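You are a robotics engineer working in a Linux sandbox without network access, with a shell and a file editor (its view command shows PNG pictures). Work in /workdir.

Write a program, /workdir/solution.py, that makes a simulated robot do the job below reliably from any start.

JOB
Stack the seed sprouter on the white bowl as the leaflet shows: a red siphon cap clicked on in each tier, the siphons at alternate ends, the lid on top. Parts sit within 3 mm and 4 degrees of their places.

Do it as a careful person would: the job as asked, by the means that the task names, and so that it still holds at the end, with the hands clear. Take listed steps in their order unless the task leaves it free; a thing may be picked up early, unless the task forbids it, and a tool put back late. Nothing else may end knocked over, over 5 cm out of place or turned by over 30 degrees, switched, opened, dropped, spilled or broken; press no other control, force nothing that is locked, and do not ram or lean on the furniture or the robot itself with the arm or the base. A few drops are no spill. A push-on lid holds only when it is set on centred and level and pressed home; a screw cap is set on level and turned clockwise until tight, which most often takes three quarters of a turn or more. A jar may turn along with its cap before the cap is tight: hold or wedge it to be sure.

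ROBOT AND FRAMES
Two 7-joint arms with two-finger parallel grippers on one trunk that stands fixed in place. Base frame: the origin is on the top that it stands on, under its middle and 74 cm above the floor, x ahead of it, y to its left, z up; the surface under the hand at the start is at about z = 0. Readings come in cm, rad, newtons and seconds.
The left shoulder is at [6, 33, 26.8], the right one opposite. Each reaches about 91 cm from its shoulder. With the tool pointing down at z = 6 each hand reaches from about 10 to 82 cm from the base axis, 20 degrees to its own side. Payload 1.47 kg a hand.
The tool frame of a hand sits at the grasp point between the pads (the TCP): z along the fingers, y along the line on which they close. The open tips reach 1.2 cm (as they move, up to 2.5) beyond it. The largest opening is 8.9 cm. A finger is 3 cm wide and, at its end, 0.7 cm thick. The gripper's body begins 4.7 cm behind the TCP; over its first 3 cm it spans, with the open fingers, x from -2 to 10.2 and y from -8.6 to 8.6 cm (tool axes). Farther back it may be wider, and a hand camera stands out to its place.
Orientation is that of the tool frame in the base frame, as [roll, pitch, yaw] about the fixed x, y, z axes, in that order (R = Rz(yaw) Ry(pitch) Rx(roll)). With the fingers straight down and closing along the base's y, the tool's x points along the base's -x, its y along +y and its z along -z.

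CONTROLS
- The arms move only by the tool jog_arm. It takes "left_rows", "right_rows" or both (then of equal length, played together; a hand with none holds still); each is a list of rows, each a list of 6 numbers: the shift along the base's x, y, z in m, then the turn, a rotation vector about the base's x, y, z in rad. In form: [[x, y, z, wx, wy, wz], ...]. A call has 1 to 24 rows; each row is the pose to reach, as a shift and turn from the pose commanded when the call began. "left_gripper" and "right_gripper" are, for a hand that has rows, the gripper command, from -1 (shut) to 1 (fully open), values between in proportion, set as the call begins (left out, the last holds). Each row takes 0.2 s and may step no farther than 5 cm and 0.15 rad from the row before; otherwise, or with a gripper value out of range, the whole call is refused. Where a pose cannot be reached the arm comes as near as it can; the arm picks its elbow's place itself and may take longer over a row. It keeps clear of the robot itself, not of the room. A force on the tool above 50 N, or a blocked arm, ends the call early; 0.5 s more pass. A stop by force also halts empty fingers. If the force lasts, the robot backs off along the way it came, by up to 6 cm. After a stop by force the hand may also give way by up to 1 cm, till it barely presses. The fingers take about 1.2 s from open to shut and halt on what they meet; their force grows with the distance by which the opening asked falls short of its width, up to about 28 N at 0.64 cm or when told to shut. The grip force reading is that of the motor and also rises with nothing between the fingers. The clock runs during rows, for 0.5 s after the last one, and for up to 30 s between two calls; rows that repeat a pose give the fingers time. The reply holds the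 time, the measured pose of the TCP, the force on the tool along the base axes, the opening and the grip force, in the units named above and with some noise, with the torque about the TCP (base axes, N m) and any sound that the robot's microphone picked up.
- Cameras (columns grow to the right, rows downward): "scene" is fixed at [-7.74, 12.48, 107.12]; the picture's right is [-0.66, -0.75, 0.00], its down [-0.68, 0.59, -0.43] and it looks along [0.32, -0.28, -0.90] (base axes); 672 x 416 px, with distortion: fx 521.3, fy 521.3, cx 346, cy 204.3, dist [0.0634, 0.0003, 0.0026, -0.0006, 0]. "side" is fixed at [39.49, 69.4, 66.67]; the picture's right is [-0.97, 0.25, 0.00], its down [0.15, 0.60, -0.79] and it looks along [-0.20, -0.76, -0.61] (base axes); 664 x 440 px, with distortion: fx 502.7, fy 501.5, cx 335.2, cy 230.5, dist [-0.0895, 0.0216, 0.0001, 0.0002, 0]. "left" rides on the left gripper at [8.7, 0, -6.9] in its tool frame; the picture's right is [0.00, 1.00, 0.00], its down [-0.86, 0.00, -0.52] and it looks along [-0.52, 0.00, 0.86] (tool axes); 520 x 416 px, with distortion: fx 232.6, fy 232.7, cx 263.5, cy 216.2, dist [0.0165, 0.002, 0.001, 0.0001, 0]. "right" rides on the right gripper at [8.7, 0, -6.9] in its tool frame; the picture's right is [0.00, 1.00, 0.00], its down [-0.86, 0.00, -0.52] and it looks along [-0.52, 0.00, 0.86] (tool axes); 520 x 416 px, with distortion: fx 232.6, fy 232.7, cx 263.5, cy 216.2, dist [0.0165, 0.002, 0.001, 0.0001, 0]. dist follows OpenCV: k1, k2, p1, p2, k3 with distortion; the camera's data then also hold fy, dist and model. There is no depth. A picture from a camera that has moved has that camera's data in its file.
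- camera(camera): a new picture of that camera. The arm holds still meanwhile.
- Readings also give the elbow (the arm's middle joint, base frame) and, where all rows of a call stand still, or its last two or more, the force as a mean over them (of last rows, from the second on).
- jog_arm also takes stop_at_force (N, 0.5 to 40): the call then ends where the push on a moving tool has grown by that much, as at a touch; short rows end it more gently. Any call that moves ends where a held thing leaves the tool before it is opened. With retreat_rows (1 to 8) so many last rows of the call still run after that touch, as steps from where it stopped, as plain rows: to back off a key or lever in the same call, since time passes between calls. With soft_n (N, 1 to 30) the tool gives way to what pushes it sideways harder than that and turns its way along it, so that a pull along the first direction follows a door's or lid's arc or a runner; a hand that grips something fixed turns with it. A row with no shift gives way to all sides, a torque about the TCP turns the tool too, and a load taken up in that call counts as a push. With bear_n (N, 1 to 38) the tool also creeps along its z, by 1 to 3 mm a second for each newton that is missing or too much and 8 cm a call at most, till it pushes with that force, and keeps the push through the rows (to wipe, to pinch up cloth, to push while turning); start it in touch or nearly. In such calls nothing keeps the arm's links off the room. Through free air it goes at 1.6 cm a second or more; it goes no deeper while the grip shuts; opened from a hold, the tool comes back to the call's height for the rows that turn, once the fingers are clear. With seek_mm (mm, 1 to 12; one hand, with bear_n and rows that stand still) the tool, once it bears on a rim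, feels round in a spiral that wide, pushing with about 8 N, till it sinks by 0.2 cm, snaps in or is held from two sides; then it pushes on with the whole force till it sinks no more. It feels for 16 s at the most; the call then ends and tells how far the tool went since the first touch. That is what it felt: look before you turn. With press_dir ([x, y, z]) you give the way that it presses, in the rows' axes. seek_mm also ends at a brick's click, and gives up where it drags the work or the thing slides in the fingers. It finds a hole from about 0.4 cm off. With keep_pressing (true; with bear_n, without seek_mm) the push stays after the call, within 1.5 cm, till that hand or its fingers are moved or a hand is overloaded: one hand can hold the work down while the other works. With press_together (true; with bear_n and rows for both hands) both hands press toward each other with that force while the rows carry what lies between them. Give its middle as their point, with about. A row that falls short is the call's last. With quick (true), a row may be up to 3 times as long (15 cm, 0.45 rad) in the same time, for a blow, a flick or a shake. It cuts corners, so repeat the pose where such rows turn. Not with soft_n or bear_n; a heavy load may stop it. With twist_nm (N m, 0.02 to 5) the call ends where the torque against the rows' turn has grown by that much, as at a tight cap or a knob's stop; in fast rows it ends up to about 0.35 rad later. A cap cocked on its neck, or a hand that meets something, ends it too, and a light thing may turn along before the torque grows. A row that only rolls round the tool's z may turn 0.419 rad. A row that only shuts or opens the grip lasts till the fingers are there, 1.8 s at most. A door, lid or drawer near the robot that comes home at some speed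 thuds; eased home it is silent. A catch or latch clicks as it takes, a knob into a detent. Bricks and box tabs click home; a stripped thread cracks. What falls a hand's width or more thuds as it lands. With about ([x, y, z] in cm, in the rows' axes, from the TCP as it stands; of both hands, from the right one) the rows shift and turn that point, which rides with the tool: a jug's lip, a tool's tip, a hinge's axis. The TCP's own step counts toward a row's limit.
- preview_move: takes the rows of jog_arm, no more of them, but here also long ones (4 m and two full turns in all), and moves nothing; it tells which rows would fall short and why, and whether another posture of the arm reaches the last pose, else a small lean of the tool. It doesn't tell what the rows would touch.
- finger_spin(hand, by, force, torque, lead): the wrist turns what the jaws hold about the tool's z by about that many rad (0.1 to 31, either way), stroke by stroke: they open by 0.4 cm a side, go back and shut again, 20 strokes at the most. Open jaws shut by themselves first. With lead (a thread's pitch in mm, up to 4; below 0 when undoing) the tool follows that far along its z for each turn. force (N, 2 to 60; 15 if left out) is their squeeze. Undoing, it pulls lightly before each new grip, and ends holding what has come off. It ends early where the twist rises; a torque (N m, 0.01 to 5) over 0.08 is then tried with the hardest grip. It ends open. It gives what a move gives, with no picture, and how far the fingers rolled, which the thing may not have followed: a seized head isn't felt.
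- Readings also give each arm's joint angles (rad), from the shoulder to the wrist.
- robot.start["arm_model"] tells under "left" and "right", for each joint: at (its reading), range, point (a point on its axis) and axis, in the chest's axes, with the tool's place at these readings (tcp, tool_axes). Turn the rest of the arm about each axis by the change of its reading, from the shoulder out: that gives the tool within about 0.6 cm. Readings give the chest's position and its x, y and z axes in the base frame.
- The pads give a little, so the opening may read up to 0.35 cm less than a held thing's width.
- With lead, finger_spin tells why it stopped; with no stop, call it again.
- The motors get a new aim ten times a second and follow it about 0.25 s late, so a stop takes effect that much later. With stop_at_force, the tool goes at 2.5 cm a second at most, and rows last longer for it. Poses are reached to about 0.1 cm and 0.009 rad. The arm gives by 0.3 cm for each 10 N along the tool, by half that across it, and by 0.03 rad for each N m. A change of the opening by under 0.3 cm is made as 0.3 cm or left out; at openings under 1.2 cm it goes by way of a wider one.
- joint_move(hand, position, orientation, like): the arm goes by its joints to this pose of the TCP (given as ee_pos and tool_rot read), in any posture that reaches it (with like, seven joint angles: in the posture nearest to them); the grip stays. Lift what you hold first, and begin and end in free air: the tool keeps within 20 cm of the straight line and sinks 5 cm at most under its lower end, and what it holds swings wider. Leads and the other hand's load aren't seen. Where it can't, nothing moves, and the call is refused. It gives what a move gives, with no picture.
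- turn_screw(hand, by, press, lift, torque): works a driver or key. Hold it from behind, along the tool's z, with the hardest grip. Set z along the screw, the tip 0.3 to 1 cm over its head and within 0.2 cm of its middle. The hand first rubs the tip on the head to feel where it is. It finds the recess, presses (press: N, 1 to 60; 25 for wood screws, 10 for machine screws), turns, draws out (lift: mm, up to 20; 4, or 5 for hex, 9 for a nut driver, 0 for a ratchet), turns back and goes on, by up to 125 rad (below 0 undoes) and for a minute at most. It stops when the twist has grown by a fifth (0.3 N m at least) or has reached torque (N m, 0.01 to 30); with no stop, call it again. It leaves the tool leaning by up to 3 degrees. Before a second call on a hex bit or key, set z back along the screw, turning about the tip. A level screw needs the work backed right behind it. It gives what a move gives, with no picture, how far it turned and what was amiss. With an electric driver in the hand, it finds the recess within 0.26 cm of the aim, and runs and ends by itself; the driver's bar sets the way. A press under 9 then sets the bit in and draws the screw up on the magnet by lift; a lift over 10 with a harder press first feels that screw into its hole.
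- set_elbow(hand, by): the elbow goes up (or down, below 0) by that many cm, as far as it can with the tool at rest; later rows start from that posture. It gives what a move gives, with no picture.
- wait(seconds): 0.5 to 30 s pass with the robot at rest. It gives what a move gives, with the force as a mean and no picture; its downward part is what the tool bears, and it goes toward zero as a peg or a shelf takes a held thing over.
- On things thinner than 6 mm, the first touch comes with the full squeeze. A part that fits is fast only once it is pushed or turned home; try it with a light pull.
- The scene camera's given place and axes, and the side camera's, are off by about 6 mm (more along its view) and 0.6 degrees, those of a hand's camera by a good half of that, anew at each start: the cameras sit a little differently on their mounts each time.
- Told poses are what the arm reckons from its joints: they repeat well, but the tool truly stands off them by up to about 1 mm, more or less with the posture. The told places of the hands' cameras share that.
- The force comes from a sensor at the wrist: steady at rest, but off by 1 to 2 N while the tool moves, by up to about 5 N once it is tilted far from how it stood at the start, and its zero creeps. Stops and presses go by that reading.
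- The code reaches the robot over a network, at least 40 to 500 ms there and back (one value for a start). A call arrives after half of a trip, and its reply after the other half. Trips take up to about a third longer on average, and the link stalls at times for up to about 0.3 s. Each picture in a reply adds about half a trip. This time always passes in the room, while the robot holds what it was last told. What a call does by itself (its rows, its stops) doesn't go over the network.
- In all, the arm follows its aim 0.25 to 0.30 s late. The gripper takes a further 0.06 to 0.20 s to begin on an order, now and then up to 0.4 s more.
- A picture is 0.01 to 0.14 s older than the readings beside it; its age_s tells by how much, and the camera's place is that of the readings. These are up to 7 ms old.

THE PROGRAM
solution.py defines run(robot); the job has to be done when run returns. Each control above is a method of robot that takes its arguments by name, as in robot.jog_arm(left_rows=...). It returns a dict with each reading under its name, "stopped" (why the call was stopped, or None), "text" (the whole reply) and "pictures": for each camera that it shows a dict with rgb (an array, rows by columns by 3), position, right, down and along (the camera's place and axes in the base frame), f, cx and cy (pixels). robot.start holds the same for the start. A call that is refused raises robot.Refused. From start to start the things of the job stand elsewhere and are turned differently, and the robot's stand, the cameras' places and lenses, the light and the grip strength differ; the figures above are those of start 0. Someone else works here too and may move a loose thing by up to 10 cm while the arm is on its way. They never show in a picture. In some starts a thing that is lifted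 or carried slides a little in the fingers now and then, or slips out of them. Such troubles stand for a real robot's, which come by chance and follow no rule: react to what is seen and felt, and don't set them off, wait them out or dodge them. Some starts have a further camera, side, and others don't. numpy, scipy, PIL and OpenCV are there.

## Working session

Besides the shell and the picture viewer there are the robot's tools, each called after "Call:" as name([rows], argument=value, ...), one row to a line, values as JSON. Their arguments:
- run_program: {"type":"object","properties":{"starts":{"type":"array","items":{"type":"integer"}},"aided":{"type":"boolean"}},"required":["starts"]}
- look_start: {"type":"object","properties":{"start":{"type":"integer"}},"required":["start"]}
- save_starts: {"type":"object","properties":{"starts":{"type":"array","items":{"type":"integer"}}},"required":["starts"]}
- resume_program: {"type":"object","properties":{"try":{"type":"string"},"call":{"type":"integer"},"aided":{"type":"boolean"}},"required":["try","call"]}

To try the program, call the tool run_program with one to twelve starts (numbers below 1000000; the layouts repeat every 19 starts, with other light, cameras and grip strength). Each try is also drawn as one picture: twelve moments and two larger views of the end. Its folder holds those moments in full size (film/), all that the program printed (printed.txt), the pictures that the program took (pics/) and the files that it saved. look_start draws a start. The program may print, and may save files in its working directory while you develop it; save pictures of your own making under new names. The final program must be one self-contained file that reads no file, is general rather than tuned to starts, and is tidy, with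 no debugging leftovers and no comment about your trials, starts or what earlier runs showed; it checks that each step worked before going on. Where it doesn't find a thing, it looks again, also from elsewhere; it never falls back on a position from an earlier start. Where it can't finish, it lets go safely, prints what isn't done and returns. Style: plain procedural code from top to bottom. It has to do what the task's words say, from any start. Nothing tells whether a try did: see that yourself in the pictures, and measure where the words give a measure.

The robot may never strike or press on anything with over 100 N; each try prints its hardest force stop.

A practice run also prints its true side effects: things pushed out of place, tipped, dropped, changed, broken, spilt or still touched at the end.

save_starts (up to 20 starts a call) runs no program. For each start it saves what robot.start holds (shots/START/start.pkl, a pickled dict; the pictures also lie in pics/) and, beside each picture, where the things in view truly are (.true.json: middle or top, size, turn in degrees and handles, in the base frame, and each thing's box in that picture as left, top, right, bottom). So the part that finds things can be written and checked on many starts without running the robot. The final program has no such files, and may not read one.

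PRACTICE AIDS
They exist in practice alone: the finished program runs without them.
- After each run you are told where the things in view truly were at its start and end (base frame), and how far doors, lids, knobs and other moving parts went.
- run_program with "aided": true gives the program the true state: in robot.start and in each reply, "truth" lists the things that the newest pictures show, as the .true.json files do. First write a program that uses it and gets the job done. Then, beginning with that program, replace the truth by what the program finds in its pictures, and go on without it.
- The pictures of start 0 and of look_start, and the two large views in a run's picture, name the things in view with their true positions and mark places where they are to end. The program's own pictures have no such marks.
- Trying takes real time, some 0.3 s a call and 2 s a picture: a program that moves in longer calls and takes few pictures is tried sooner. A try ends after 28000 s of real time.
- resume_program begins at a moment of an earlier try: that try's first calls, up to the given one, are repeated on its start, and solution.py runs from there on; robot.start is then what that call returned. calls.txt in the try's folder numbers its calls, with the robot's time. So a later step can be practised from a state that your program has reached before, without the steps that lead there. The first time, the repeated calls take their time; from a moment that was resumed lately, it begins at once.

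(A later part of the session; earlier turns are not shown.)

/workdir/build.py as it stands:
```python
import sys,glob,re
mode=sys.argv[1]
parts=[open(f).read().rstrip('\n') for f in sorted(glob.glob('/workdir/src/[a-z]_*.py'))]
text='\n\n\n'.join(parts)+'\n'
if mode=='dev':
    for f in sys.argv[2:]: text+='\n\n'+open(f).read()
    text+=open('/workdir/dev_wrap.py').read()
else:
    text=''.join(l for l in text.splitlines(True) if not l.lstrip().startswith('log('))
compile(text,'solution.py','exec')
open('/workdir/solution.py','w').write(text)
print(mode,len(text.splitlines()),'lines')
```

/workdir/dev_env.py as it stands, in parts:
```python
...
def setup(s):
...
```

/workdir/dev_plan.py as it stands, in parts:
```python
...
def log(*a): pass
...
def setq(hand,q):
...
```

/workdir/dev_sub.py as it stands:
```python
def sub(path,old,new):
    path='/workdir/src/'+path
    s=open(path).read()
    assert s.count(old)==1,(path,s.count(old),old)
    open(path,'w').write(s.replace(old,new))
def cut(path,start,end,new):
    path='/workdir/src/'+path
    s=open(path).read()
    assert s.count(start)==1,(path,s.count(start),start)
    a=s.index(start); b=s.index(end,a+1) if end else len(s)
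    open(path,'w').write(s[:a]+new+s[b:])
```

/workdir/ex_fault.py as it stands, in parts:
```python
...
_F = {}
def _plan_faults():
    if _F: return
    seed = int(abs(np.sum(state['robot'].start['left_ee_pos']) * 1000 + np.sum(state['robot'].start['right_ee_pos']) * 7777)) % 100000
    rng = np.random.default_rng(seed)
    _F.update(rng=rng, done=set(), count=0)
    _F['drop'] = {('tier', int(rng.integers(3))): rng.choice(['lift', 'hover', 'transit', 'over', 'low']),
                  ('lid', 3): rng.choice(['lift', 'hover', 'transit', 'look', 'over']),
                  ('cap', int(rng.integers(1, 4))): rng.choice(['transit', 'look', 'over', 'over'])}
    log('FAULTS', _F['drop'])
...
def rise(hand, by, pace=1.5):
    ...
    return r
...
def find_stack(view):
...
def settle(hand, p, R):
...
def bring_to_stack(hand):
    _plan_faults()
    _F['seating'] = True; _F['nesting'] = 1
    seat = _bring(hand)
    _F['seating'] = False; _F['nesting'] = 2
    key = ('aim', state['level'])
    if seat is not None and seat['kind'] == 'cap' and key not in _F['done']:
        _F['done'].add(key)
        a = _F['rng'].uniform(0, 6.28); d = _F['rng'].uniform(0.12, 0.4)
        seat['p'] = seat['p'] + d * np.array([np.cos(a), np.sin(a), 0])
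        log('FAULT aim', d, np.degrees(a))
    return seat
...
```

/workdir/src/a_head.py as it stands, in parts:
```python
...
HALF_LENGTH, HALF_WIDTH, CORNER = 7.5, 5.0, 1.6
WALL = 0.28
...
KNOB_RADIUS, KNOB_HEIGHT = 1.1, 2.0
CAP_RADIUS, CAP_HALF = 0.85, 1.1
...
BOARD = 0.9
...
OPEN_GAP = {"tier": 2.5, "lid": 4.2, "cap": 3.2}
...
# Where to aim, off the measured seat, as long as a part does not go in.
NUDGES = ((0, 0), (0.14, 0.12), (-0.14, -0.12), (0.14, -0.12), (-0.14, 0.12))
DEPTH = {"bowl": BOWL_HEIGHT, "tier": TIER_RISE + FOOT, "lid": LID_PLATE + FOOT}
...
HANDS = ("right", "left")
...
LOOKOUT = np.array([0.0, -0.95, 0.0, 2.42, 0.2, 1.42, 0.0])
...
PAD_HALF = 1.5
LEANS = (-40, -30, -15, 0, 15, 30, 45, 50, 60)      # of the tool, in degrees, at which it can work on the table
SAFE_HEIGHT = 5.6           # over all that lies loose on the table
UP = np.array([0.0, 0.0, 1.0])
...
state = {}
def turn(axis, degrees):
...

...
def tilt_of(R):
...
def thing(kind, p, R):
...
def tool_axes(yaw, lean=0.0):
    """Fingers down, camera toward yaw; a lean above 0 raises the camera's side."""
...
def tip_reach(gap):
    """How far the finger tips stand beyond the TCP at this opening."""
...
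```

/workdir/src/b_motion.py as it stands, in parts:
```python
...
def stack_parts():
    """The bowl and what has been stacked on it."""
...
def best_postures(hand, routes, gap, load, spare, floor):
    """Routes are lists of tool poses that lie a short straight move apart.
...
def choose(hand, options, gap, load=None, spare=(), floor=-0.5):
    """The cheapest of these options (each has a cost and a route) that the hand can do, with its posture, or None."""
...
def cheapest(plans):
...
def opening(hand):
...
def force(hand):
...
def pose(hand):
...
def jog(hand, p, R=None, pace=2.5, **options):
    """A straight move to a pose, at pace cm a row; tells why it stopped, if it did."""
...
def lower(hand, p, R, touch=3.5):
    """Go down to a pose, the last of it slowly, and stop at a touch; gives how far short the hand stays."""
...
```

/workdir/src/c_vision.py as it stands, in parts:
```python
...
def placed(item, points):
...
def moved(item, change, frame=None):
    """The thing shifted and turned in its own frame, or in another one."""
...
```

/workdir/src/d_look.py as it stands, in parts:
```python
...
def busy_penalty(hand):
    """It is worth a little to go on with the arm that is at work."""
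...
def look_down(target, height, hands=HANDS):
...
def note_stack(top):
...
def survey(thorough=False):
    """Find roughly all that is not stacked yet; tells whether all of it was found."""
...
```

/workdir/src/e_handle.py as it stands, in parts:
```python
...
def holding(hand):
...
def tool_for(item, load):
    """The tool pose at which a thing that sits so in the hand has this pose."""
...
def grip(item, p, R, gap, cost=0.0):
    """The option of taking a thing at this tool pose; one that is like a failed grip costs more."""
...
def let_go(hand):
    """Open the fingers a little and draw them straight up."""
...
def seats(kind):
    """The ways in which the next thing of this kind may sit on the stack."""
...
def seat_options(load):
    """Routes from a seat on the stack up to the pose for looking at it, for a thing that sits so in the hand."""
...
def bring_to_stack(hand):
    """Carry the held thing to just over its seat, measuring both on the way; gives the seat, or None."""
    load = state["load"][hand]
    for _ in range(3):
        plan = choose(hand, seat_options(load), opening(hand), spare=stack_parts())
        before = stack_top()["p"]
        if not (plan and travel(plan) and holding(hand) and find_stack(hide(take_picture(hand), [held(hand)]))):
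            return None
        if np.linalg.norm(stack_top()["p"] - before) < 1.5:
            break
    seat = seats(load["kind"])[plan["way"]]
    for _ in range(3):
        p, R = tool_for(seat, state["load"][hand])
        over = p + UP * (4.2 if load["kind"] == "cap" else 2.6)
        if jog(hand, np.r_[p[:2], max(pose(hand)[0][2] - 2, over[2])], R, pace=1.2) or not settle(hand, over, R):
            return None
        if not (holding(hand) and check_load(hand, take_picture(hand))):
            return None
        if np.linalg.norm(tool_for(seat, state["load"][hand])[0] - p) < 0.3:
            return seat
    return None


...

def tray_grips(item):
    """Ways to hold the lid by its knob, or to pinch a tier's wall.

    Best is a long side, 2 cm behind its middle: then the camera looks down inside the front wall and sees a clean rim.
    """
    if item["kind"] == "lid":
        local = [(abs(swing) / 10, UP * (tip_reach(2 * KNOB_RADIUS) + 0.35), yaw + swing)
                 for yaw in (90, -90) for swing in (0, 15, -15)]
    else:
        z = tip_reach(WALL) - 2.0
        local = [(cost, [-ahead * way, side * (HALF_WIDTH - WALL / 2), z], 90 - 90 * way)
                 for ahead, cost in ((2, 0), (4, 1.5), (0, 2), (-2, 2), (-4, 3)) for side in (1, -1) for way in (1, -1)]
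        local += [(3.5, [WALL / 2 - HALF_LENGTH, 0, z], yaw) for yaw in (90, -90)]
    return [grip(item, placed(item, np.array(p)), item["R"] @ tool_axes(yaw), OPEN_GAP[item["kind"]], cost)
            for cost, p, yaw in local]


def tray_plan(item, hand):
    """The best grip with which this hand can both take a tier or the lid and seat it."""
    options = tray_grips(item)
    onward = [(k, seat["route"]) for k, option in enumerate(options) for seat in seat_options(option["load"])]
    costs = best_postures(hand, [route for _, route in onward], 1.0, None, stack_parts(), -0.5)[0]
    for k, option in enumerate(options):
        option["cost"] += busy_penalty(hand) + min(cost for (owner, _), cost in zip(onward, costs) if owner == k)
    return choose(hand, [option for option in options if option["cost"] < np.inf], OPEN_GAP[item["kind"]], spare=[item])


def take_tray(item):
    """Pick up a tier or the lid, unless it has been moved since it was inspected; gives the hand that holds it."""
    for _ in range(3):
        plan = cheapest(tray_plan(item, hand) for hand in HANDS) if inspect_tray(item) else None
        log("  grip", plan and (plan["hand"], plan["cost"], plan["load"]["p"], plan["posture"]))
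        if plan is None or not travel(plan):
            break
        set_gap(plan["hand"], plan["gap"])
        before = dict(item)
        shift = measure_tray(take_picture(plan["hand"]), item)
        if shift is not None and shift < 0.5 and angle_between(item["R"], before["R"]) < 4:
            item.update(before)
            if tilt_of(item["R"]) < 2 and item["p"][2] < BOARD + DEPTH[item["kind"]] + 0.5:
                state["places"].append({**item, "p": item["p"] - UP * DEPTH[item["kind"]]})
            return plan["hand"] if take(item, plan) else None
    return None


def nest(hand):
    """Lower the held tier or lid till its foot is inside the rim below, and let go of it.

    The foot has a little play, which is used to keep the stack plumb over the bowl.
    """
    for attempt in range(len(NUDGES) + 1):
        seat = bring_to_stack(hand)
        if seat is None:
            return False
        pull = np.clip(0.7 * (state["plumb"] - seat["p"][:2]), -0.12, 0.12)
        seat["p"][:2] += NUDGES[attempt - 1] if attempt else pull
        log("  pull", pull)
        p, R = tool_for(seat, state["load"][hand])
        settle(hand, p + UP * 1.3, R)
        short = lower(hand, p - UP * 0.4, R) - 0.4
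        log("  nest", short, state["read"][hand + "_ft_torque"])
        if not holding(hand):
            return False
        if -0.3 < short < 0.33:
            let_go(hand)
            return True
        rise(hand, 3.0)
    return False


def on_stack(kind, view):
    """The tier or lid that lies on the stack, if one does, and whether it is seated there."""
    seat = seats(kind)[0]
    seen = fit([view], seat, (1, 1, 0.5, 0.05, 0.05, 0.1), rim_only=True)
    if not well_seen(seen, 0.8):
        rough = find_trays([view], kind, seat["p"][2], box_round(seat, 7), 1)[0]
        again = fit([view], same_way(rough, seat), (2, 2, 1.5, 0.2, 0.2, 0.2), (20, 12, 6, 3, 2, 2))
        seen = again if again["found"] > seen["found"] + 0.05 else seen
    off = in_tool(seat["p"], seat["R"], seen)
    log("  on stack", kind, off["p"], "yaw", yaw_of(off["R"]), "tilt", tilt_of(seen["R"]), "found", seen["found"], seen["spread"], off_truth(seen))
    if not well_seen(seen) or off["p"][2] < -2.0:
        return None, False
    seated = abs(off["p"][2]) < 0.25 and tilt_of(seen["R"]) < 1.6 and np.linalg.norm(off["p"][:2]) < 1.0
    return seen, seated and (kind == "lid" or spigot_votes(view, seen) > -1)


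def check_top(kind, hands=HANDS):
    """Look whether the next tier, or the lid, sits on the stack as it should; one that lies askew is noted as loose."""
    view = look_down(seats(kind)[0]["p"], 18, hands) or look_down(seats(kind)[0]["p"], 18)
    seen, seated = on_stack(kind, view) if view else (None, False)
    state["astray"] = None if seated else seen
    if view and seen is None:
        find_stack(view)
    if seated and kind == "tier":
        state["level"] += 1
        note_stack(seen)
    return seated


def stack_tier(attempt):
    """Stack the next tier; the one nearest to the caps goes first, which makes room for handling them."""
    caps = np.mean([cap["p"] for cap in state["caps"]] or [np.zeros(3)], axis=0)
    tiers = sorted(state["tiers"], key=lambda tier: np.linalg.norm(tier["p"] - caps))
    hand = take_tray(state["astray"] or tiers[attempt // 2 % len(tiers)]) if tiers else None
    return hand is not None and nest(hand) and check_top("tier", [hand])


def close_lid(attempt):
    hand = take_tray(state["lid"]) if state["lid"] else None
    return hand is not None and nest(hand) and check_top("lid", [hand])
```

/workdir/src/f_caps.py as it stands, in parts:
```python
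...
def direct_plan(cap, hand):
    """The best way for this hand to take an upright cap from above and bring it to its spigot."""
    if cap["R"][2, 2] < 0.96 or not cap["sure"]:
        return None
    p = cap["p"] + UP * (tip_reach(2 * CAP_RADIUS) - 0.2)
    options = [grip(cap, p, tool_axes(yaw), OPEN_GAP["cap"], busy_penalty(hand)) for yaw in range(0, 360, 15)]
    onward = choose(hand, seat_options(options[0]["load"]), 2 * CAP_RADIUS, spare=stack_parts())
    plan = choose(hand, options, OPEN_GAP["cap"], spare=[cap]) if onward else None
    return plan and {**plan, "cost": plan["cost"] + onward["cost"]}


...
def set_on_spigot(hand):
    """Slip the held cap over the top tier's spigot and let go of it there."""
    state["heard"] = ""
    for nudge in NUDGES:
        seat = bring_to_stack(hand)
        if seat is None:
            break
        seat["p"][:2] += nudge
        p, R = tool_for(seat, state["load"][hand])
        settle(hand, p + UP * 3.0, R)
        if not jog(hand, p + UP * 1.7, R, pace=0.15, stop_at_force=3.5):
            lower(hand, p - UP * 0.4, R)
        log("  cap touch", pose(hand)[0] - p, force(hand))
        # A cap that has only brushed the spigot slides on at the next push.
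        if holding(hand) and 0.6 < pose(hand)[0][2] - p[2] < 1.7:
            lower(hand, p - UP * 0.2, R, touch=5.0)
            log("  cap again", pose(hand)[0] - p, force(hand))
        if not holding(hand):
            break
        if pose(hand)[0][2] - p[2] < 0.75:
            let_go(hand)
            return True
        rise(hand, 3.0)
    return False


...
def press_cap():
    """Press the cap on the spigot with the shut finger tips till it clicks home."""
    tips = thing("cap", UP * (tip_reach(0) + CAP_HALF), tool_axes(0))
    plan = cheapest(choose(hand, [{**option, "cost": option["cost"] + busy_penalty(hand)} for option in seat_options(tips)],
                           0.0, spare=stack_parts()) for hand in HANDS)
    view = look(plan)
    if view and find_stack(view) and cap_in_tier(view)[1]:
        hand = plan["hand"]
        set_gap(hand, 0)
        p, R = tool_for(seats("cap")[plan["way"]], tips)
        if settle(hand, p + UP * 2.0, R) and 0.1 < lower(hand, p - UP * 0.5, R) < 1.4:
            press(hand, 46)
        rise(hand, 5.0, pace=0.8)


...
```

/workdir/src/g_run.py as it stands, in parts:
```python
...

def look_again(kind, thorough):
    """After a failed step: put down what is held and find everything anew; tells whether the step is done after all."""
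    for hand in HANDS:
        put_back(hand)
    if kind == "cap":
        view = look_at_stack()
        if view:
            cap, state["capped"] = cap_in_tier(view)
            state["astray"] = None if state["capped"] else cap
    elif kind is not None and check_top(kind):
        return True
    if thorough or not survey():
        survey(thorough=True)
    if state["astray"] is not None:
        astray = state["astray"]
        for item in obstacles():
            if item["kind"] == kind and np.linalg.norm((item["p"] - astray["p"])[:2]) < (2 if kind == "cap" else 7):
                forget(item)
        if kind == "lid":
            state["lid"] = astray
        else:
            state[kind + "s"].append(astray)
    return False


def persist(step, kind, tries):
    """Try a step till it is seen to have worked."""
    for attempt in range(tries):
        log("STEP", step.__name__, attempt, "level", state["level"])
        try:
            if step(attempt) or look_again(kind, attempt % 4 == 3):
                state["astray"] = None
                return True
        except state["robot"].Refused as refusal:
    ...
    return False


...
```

View /workdir/runs/023_start62/film.png

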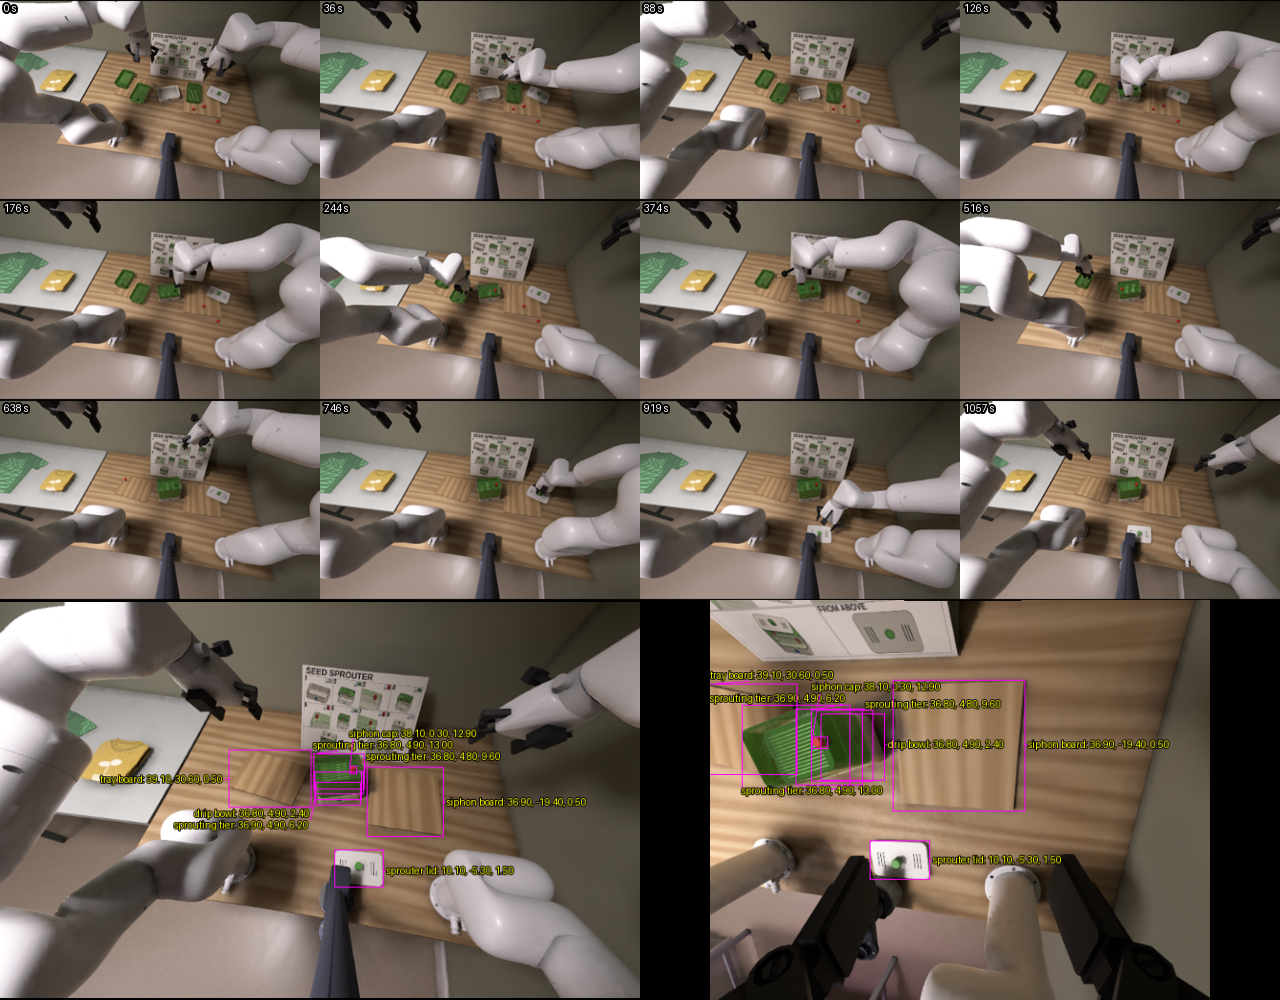

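```bash
cd /workdir; python - <<'E'
from dev_sub import *
sub('a_head.py','NUDGES = ((0, 0), (0.14','NUDGES = ((0, 0), (0, 0), (0.14')
sub('e_handle.py','''seat_options(load), opening(hand), spare=stack_parts())''','''seat_options(load), opening(hand))''')
cut('e_handle.py','def tray_grips(item):','def take_tray','''def tray_grips(item):
    """Ways to hold the lid by its knob, or to pinch a tier's wall; the tool leans only where it has to.

    Best is a long side, 2 cm behind its middle: then the camera looks down inside the front wall and sees a clean rim.
    """
    if item["kind"] == "lid":
        tip, leans = tip_reach(2 * KNOB_RADIUS), (0, 20, -20, 35, -35)
        spots = [(min(abs(swing) / 10, 6), UP * 0.35, yaw + swing) for yaw in (90, -90) for swing in (0, 15, -15, 45, -45, 90)]
    else:
        tip, leans = tip_reach(WALL), (0, 25, -25)
        spots = [(cost, [-ahead * way, side * (HALF_WIDTH - WALL / 2), -2.0], 90 - 90 * way)
                 for ahead, cost in ((2, 0), (4, 1.5), (0, 2), (-2, 2), (-4, 3)) for side in (1, -1) for way in (1, -1)]
        spots += [(3.5, [WALL / 2 - HALF_LENGTH, 0, -2.0], yaw) for yaw in (90, -90)]
    options = []
    for lean in leans:
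        for cost, spot, yaw in spots:
            R = tool_axes(yaw, lean)
            p = spot + UP * PAD_HALF * abs(R[2, 0]) - tip * R[:, 2]
            options.append(grip(item, placed(item, p), item["R"] @ R, OPEN_GAP[item["kind"]], cost + abs(lean) / 4))
    return options


def tray_plan(item, hand):
    """The best grip with which this hand can take a tier or the lid; with one that cannot seat it, it is only moved."""
    options = tray_grips(item)
    onward = [(k, seat["route"]) for k, option in enumerate(options) for seat in seat_options(option["load"])]
    costs = best_postures(hand, [route for _, route in onward], 1.0, None, [item], -0.5)[0]
    for k, option in enumerate(options):
        option["cost"] += busy_penalty(hand) + min([15.0] + [cost for (owner, _), cost in zip(onward, costs) if owner == k])
    return choose(hand, options, OPEN_GAP[item["kind"]], spare=[item])


''')
cut('e_handle.py','def nest(hand):','def on_stack','''def nest(hand):
    """Lower the held tier or lid till its foot is inside the rim below, and let go of it.

    Each foot has a little play, which is used to draw the stack plumb over the bowl.
    """
    for nudge in NUDGES:
        seat = bring_to_stack(hand)
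        if seat is None:
            return False
        p, R = tool_for(seat, state["load"][hand])
        aim_at = p + [*nudge, 0]
        settle(hand, aim_at + UP * 1.3, R)
        short = lower(hand, aim_at - UP * 0.4, R) - 0.4 if holding(hand) else 0.0
        log("  nest", short, state["read"][hand + "_ft_torque"])
        if not holding(hand):
            return False
        if -0.3 < short < 0.33:
            settle(hand, p + [*0.8 * (state["plumb"] - seat["p"][:2]), short], R)
            log("  pull", state["plumb"] - seat["p"][:2], pose(hand)[0] - p, force(hand))
            let_go(hand)
            return True
        rise(hand, 3.0)
    return False


''')
cut('e_handle.py','def check_top(kind','def stack_tier','''def check_top(kind, attempt, hands=HANDS):
    """Look whether the next tier, or the lid, sits on the stack as it should; one that does not is noted as loose."""
    view = look_down(seats(kind)[0]["p"], 18, hands) or look_down(seats(kind)[0]["p"], 18)
    seen, seated = on_stack(kind, view) if view else (None, False)
    if seated and kind == "lid":
        log("  lid off plumb", seen["p"][:2] - state["plumb"])
        seated = np.linalg.norm(seen["p"][:2] - state["plumb"]) < 0.22 + 0.05 * attempt
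    state["astray"] = None if seated else seen
    if view and seen is None:
        find_stack(view)
    if seated and kind == "tier":
        state["level"] += 1
        note_stack(seen)
    return seated


''')
sub('e_handle.py','check_top("tier", [hand])','check_top("tier", attempt, [hand])')
sub('e_handle.py','check_top("lid", [hand])','check_top("lid", attempt, [hand])')
sub('g_run.py','def look_again(kind, thorough):','def look_again(kind, attempt):')
sub('g_run.py','check_top(kind):','check_top(kind, attempt):')
sub('g_run.py','if thorough or not survey():','if attempt % 4 == 3 or not survey():')
sub('g_run.py','look_again(kind, attempt % 4 == 3)','look_again(kind, attempt)')
sub('f_caps.py','2 * CAP_RADIUS, spare=stack_parts())','2 * CAP_RADIUS, spare=[cap])')
sub('f_caps.py','''    plan = cheapest(choose(hand, [{**option, "cost": option["cost"] + busy_penalty(hand)} for option in seat_options(tips)],
                           0.0, spare=stack_parts()) for hand in HANDS)
''','''    plan = cheapest(choose(hand, [{**option, "cost": option["cost"] + busy_penalty(hand)} for option in seat_options(tips)], 0.0)
                    for hand in HANDS)
''')
sub('f_caps.py','''        if not jog(hand, p + UP * 1.7, R, pace=0.15, stop_at_force=3.5):
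''','''        if holding(hand) and not jog(hand, p + UP * 1.7, R, pace=0.15, stop_at_force=3.5):
''')
E
grep -n "stack_parts()" src/*.py | cut -c1-160; cat dev_plan.py; cat dev_env.py
```

```text
src/b_motion.py:135:def stack_parts():
src/b_motion.py:150:    items = stack_parts() + state["tiers"] + state["caps"] + [state["lid"], state["leaflet"]]
src/b_motion.py:365:        if missing < 0 and min((distance_to(item, pose(hand)[0]) for item in stack_parts()), default=9) > 3.2:
src/d_look.py:55:    return stack_parts()[-1]
src/d_look.py:120:    others = [hide(view, stack_parts() + [state["lid"]]) for view in views]
src/d_look.py:122:    taken = [item["p"] for item in stack_parts() + [state["lid"]] if item is not None] + list(SHOULDER.values())
src/d_look.py:127:        for spot in red_spots(hide(view, stack_parts()), 1.5):
src/d_look.py:232:        spots = [s for s in spots if all(sample(hide(view, stack_parts())["free"], s["pixel"][None]) > 0)]
from dev_env import *
import dev_env
def log(*a): pass
dev_env.log=log
def setq(hand,q):
    state['read'][hand+'_joint angles']=list(q); state['read'][other(hand)+'_joint angles']=list(PARKED)
def go(plan,load=None,gap=3):
    h=plan['hand']
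    if np.abs(joints(h)-PARKED).max()<0.2: pass
    state['read'][other(h)+'_joint angles']=list(PARKED)
    t=time.time(); path=find_path(h,plan['posture'],gap,load)
    setq(h,plan['posture'])
    return 'NOPATH' if path is None else len(path)
def sim(s):
    setup(s); state.update(failed=[],places=[],clicked=0,astray=None,unreached={'left':[],'right':[]})
    [c.update(sure=True) for c in state['caps']]; setq('right',LOOKOUT); out=[]; t0=time.time()
    for level in range(3):
        caps=np.mean([c['p'] for c in state['caps']],0)
        t=min(state['tiers'],key=lambda t:np.linalg.norm(t['p']-caps))
        pl=cheapest(tray_plan(t,h) for h in HANDS)
        if not pl: out.append('T:FAIL'); 
        else:
            a=go(pl); forget(t)
            p2=choose(pl['hand'],seat_options(pl['load']),0.3,spare=stack_parts()); b=go(p2,pl['load'],0.3)
            out.append('T%s%.1f(%s,%s)'%(pl['hand'][0],pl['cost'],a,b))
        forget(t); state['places'].append({**t,'p':t['p']-UP*4}); state['level']+=1
        cap=min(state['caps'],key=lambda c:np.linalg.norm(c['p']-stack_top()['p']))
        txt='C%d:'%round(tilt_of(cap['R']))
        for k in range(4):
            pl=cheapest(direct_plan(cap,h) for h in HANDS) or cheapest(regrasp_plan(cap,h) for h in HANDS)
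            if not pl: txt+='FAIL'; break
            a=go(pl); forget(cap)
            if 'then' not in pl: txt+='D%s%.1f(%s)'%(pl['hand'][0],pl['cost'],a); break
            pl['load']=squared(pl['load']); p2=set_down_plan(pl['hand'],pl['load'],pl['then'],[]); b=go(p2,pl['load'],1.7)
            lean=np.degrees(np.arctan2(pl['route'][0][1][2,0],-pl['route'][0][1][2,2]))
            txt+='%s%s[%.0f>%d%s]%.1f(%s,%s) '%('S' if upright_lean(squared(pl['load'])['R'][:,2]).round()==pl['then'] and pl['gap']<3.5 else 'L',pl['hand'][0],lean,pl['then'],'e' if pl['gap']>3.5 else 's' if abs(pl['load']['R'][1,2])>0.2 else '',pl['cost'],a,b)
            p,R=p2['route'][0]; cap=thing('cap',p+R@pl['load']['p'],R@pl['load']['R']); cap['sure']=True; state['caps'].append(cap)
        forget(cap); out.append(txt)
    pl=cheapest(tray_plan(state['lid'],h) for h in HANDS)
    out.append('Lid%s%.1f(%s)'%(pl['hand'][0],pl['cost'],go(pl)) if pl else 'Lid:FAIL')
    print(s,' | '.join(out),'%.0fs'%(time.time()-t0),flush=True)
if __name__=='__main__':
    for s in map(int,sys.argv[1:]): sim(s)
import sys,pickle,time,glob,json
import numpy as np
from dev_cam import truth
np.set_printoptions(precision=2,suppress=True,linewidth=200,legacy="1.25")
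def log(*a): print(*a)
def off_truth(i): return ''
for f in sorted(glob.glob('/workdir/src/[a-z]_*.py')): exec(compile(open(f).read(),f,'exec'))
def true_thing(t):
    c=np.array(t['centre'],float); R=turn('z',t['yaw']); n=t['name']
    if n=='drip bowl': return thing('bowl',c+UP*2.4,R)
    if n=='sprouting tier': return thing('tier',c+UP*2,R)
    if n=='sprouter lid': return thing('lid',c-UP*0.55,R)
    if n=='siphon cap': return thing('cap',c,R@turn('y',t['tilt']))
    if 'leaflet' in n:
        R=turn('z',t['yaw']+90); return thing('leaflet',c*[1,1,0]-R[:,0]*9.65,R)
    return thing(n,c,R)
def set_truth(ts):
    T=[true_thing(t) for t in ts]; g=lambda k:[t for t in T if t['kind']==k]
    b=g('siphon board')[0]['p']
    state.update(bowl=g('bowl')[0],level=0,tiers=g('tier'),caps=g('cap'),lid=g('lid')[0],leaflet=g('leaflet')[0],front=b[0]+37.3,side=b[1]-35,load={'left':None,'right':None})
def setup(s):
    st=pickle.load(open(f'/workdir/shots/{s}/start.pkl','rb')); state['read']=dict(st); set_truth(truth(s)); return st
```

```bash
cd /workdir; python - <<'E'
from dev_sub import *
sub('e_handle.py','''            if tilt_of(item["R"]) < 2 and item["p"][2] < BOARD + DEPTH[item["kind"]] + 0.5:''','''            if tilt_of(item["R"]) < 2 and item["p"][2] < BOARD + DEPTH[item["kind"]] + 0.5 and plan["cost"] < DETOUR:''')
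sub('e_handle.py','min([15.0] + ','min([DETOUR] + ')
sub('a_head.py','SAFE_HEIGHT = 5.6 ','''DETOUR = 15.0               # the cost of a grip with which a thing has to be set down and taken again
SAFE_HEIGHT = 5.6 ''')
E
(timeout 280 python dev_plan.py 0 1 2 3 4 5 6 7 8 9 > /tmp/a.txt 2>&1 &  timeout 280 python dev_plan.py 10 11 12 13 14 15 16 17 18 > /tmp/b.txt 2>&1; wait); cut -c1-330 /tmp/a.txt /tmp/b.txt
cat > dev_x.py <<'E'
from dev_plan import *
setup(5); state.update(failed=[],places=[],clicked=0,astray=None,unreached={'left':[],'right':[]},level=3,tiers=[],caps=[]); setq('right',LOOKOUT)
for p,y in (([10.08,-5.29,0.9],94),([12,0,0.9],0),([14,3,.9],40),([20,-50,.9],10)):
    state['lid']=thing('lid',p,turn('z',y)); t=time.time()
    pl=cheapest(tray_plan(state['lid'],h) for h in HANDS); print(p,pl and (pl['hand'],pl['cost'],pl['load']['p'],pl['load']['R'][:,2]),time.time()-t)
state.update(level=0,lid=None)
for p,R in (([12,-5,4],turn('z',90)),(state['bowl']['p']+UP*3.8,state['bowl']['R']@turn('z',10)@turn('x',21))):
    state['tiers']=[thing('tier',p,R)]; t=time.time()
    pl=cheapest(tray_plan(state['tiers'][0],h) for h in HANDS); print(p,pl and (pl['hand'],pl['cost'],pl['load']['p'],pl['load']['R'][:,2]),time.time()-t)
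E
timeout 200 python dev_x.py
```

```text
0 Tl1.1(2,1) | C0:Sl[-30>-30]1.8(1,1) Dl0.3(1) | Tl0.5(1,2) | C90:Sl[50>-40]2.6(1,3) Dl0.5(1) | Tl0.4(1,2) | C90:Ll[-30>-30e]7.8(1,4) Sl[60>-30]2.0(3,2) Dl0.5(1) | Lidr1.0(2) 4s
1 Tr0.7(1,1) | C90:Lr[0>0]4.8(1,1) Sr[-30>60]3.2(2,2) Dr0.7(3) | Tr0.9(1,1) | C0:Dl1.2(1) | Tl0.6(1,2) | C90:Sl[50>-40]2.2(1,4) Dl0.5(1) | Lidr1.1(1) 3s
2 Tr0.2(1,1) | C90:Sr[-40>50]2.5(2,2) Dr0.6(2) | Tr0.4(1,2) | C90:Lr[-15>-15]5.1(1,2) Sl[-30>60]2.6(1,2) Dl0.5(2) | Tl0.2(1,1) | C180:Ll[-30>60]7.1(2,3) Sl[-30>60]2.3(2,2) Dl1.0(2) | Lidr1.0(1) 5s
3 Tr0.9(1,1) | C90:Ll[0>0]5.6(1,1) Sl[50>-40]3.4(3,2) Dl0.4(2) | Tl0.5(1,1) | C0:Dl0.3(1) | Tl0.3(2,1) | C90:Sl[-30>60]2.4(2,3) Dl0.5(2) | Lidr1.0(1) 3s
4 Tr0.3(1,1) | C90:Sl[-30>60]2.4(1,2) Dl0.7(2) | Tl0.5(1,2) | C90:Sl[-30>60]1.9(1,3) Dl0.7(2) | Tl0.8(2,2) | C180:Ll[-30>60]6.5(1,3) Sl[-30>60]1.7(3,3) Dl1.2(2) | Lidl0.3(1) 4s
5 Tr0.4(1,1) | C0:Dr0.3(1) | Tr0.3(1,1) | C90:Sr[-40>50]2.9(3,3) Dr0.5(3) | Tl1.5(1,2) | C90:Sl[-30>60]2.1(2,3) Dl0.7(2) | Lidr0.9(1) 2s
6 Tr0.4(1,1) | C90:Sr[-30>60]2.2(2,2) Dr0.6(2) | Tr0.4(2,1) | C90:Sr[-30>60]2.0(2,2) Dr0.6(2) | Tr0.3(1,1) | C90:Sr[-30>60]2.2(1,2) Dr0.6(2) | Lidr0.5(1) 3s
7 Tr0.5(1,1) | C90:Lr[0>0]5.1(2,1) Sr[60>-30]2.6(2,2) Dr0.4(1) | Tr0.3(1,2) | C0:Dl1.3(1) | Tl0.6(2,1) | C90:Sl[-30>60]2.8(2,4) Dl0.8(2) | Lidr0.9(1) 3s
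8 Tr0.4(2,1) | C90:Lr[0>0]5.3(1,1) Sr[-30>60]2.8(1,2) Dr0.5(3) | Tr0.5(1,1) | C0:Dl1.1(2) | Tl1.3(2,1) | C90:Sl[60>-30]3.6(2,2) Dl0.5(1) | Lidl0.4(1) 3s
9 Tr0.4(1,1) | C90:Sr[-40>50]2.6(2,2) Dr0.4(2) | Tr0.6(1,1) | C90:Sr[-30>60]2.2(2,2) Dr0.6(2) | Tr0.7(1,1) | C90:Lr[-30>-30]6.3(2,3) Sr[-30>60]2.3(3,3) Dr0.5(2) | Lidr0.5(2) 3s
10 Tr0.3(1,1) | C0:Dl1.3(2) | Tr1.1(2,1) | C90:Lr[-30>-30]5.9(2,1) Sr[-30>60]3.0(2,3) Dr0.6(3) | Tr0.7(1,1) | C90:Ll[-40>-40e]9.7(3,1) Sl[-30>60]2.5(2,4) Dr1.2(4) | Lidr0.7(2) 4s
11 Tr0.5(2,1) | C90:Lr[0>0]4.2(1,1) Sr[-30>60]2.2(1,3) Dr0.6(2) | Tr0.8(1,1) | C0:Dl1.2(2) | Tl0.5(2,2) | C90:Lr[-30>-30]7.7(1,1) Sr[-30>60]2.3(2,2) Dr0.6(2) | Lidr0.6(1) 4s
12 Tr0.3(1,1) | C0:Dl1.1(1) | Tl0.4(1,2) | C0:Dl0.3(1) | Tl0.3(2,2) | C121:Ll[-15>-15e]7.0(1,1) Ll[-30>1]5.0(2,2) Sr[60>-30]3.5(1,4) Dr0.5(1) | Lidr0.3(3) 3s
13 Tr0.9(1,1) | C0:Dr0.7(1) | Tr0.7(1,1) | C90:Lr[0>0]4.9(1,2) Sr[-40>50]3.2(2,3) Dr0.7(2) | Tl1.1(1,1) | C90:Sl[-30>60]2.8(2,3) Dl0.6(2) | Lidl0.6(3) 3s
14 Tr0.4(1,1) | C90:Sr[-30>60]2.3(2,2) Dr0.8(2) | Tr0.4(1,1) | C0:Dl1.5(2) | Tl0.6(1,1) | C90:Sl[-30>60]2.2(1,3) Dl0.7(2) | Lidr1.0(1) 2s
15 Tr0.6(1,1) | C90:Sr[60>-30]2.1(2,3) Dr0.3(1) | Tr0.3(1,2) | C90:Lr[-15>-15]5.1(2,1) Sr[-30>60]2.9(2,2) Dr0.6(3) | Tl1.9(1,2) | C90:Ll[15>15]5.8(2,1) Sl[-30>60]2.3(2,4) Sl[-15>-15]1.1(2,1) Dr1.1(2) | Lidr0.4(3) 4s
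16 Tr0.9(1,1) | C90:Lr[-15>-15]5.7(1,1) Sr[-40>50]2.6(1,3) Dr0.6(2) | Tr0.7(1,1) | C0:Dl1.3(1) | Tl0.4(2,3) | C90:Sr[-30>60]3.4(1,2) Dr0.6(2) | Lidr0.2(1) 3s
17 Tr0.8(1,1) | C90:Lr[0>0]4.5(1,1) Sr[-30>60]2.5(1,3) Dr0.7(2) | Tr0.5(1,2) | C0:Dl1.2(2) | Tl0.7(2,2) | C90:Ll[50>50]7.7(2,2) Sl[-30>60]2.3(2,2) Dl0.6(2) | Lidr1.0(1) 3s
18 Tr0.3(1,1) | C90:Sl[-30>60]4.4(1,4) Dl0.6(2) | Tr1.3(3,1) | C0:Dl2.1(2) | Tl0.9(1,1) | C90:Lr[-30>-30]7.0(1,1) Sr[60>-30]2.0(2,2) Dr0.3(1) | Lidr1.0(1) 3s
[10.08, -5.29, 0.9] None 0.35509681701660156
[12, 0, 0.9] None 0.3395118713378906
[14, 3, 0.9] None 0.3553180694580078
[20, -50, 0.9] ('left', 13.533815019008962, array([-0.69, -0.  ,  3.49]), array([ 0.57,  0.  , -0.82])) 0.3444657325744629
[12, -5, 4] ('right', 1.0315783988110954, array([ 2.  , -4.86,  0.45]), array([ 0.,  0., -1.])) 0.1687474250793457
[36.8  4.9  8.6] ('right', 0.5209532952656785, array([ 2.  , -4.86,  0.45]), array([-0., -0., -1.])) 0.18006014823913574
```

```bash
cd /workdir; python - <<'E'
s=open('ex_fault.py').read()
s=s.replace("""rng.choice(['lift', 'hover', 'transit', 'over', 'low']),""","""rng.choice(['hover', 'transit', 'over', 'lean']),""")
s=s.replace("""rng.choice(['lift', 'hover', 'transit', 'look', 'over']),""","""rng.choice(['lift', 'transit', 'lean', 'over']),""")
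s=s.replace("""rng.choice(['transit', 'look', 'over', 'over'])}""","""rng.choice(['transit', 'look'])}""")
s=s.replace("d = _F['rng'].uniform(0.12, 0.4)","d = _F['rng'].uniform(0.05, 0.25)")
s+='''_grips = tray_grips
def tray_grips(item):
    _plan_faults()
    options = _grips(item)
    key = (item['kind'], state['level'])
    if _F['drop'].get(key) == 'lean' and _F.setdefault('leans', {}).get(key, 0) < 2:
        _F['leans'][key] = _F['leans'].get(key, 0) + 1
        log('FAULT lean')
        return [o for o in options if abs(o['load']['R'][0, 2]) > 0.2]
    return options
'''
open('ex_fault.py','w').write(s)
E
python build.py dev ex_fault.py
```

```text
dev 2036 lines
```

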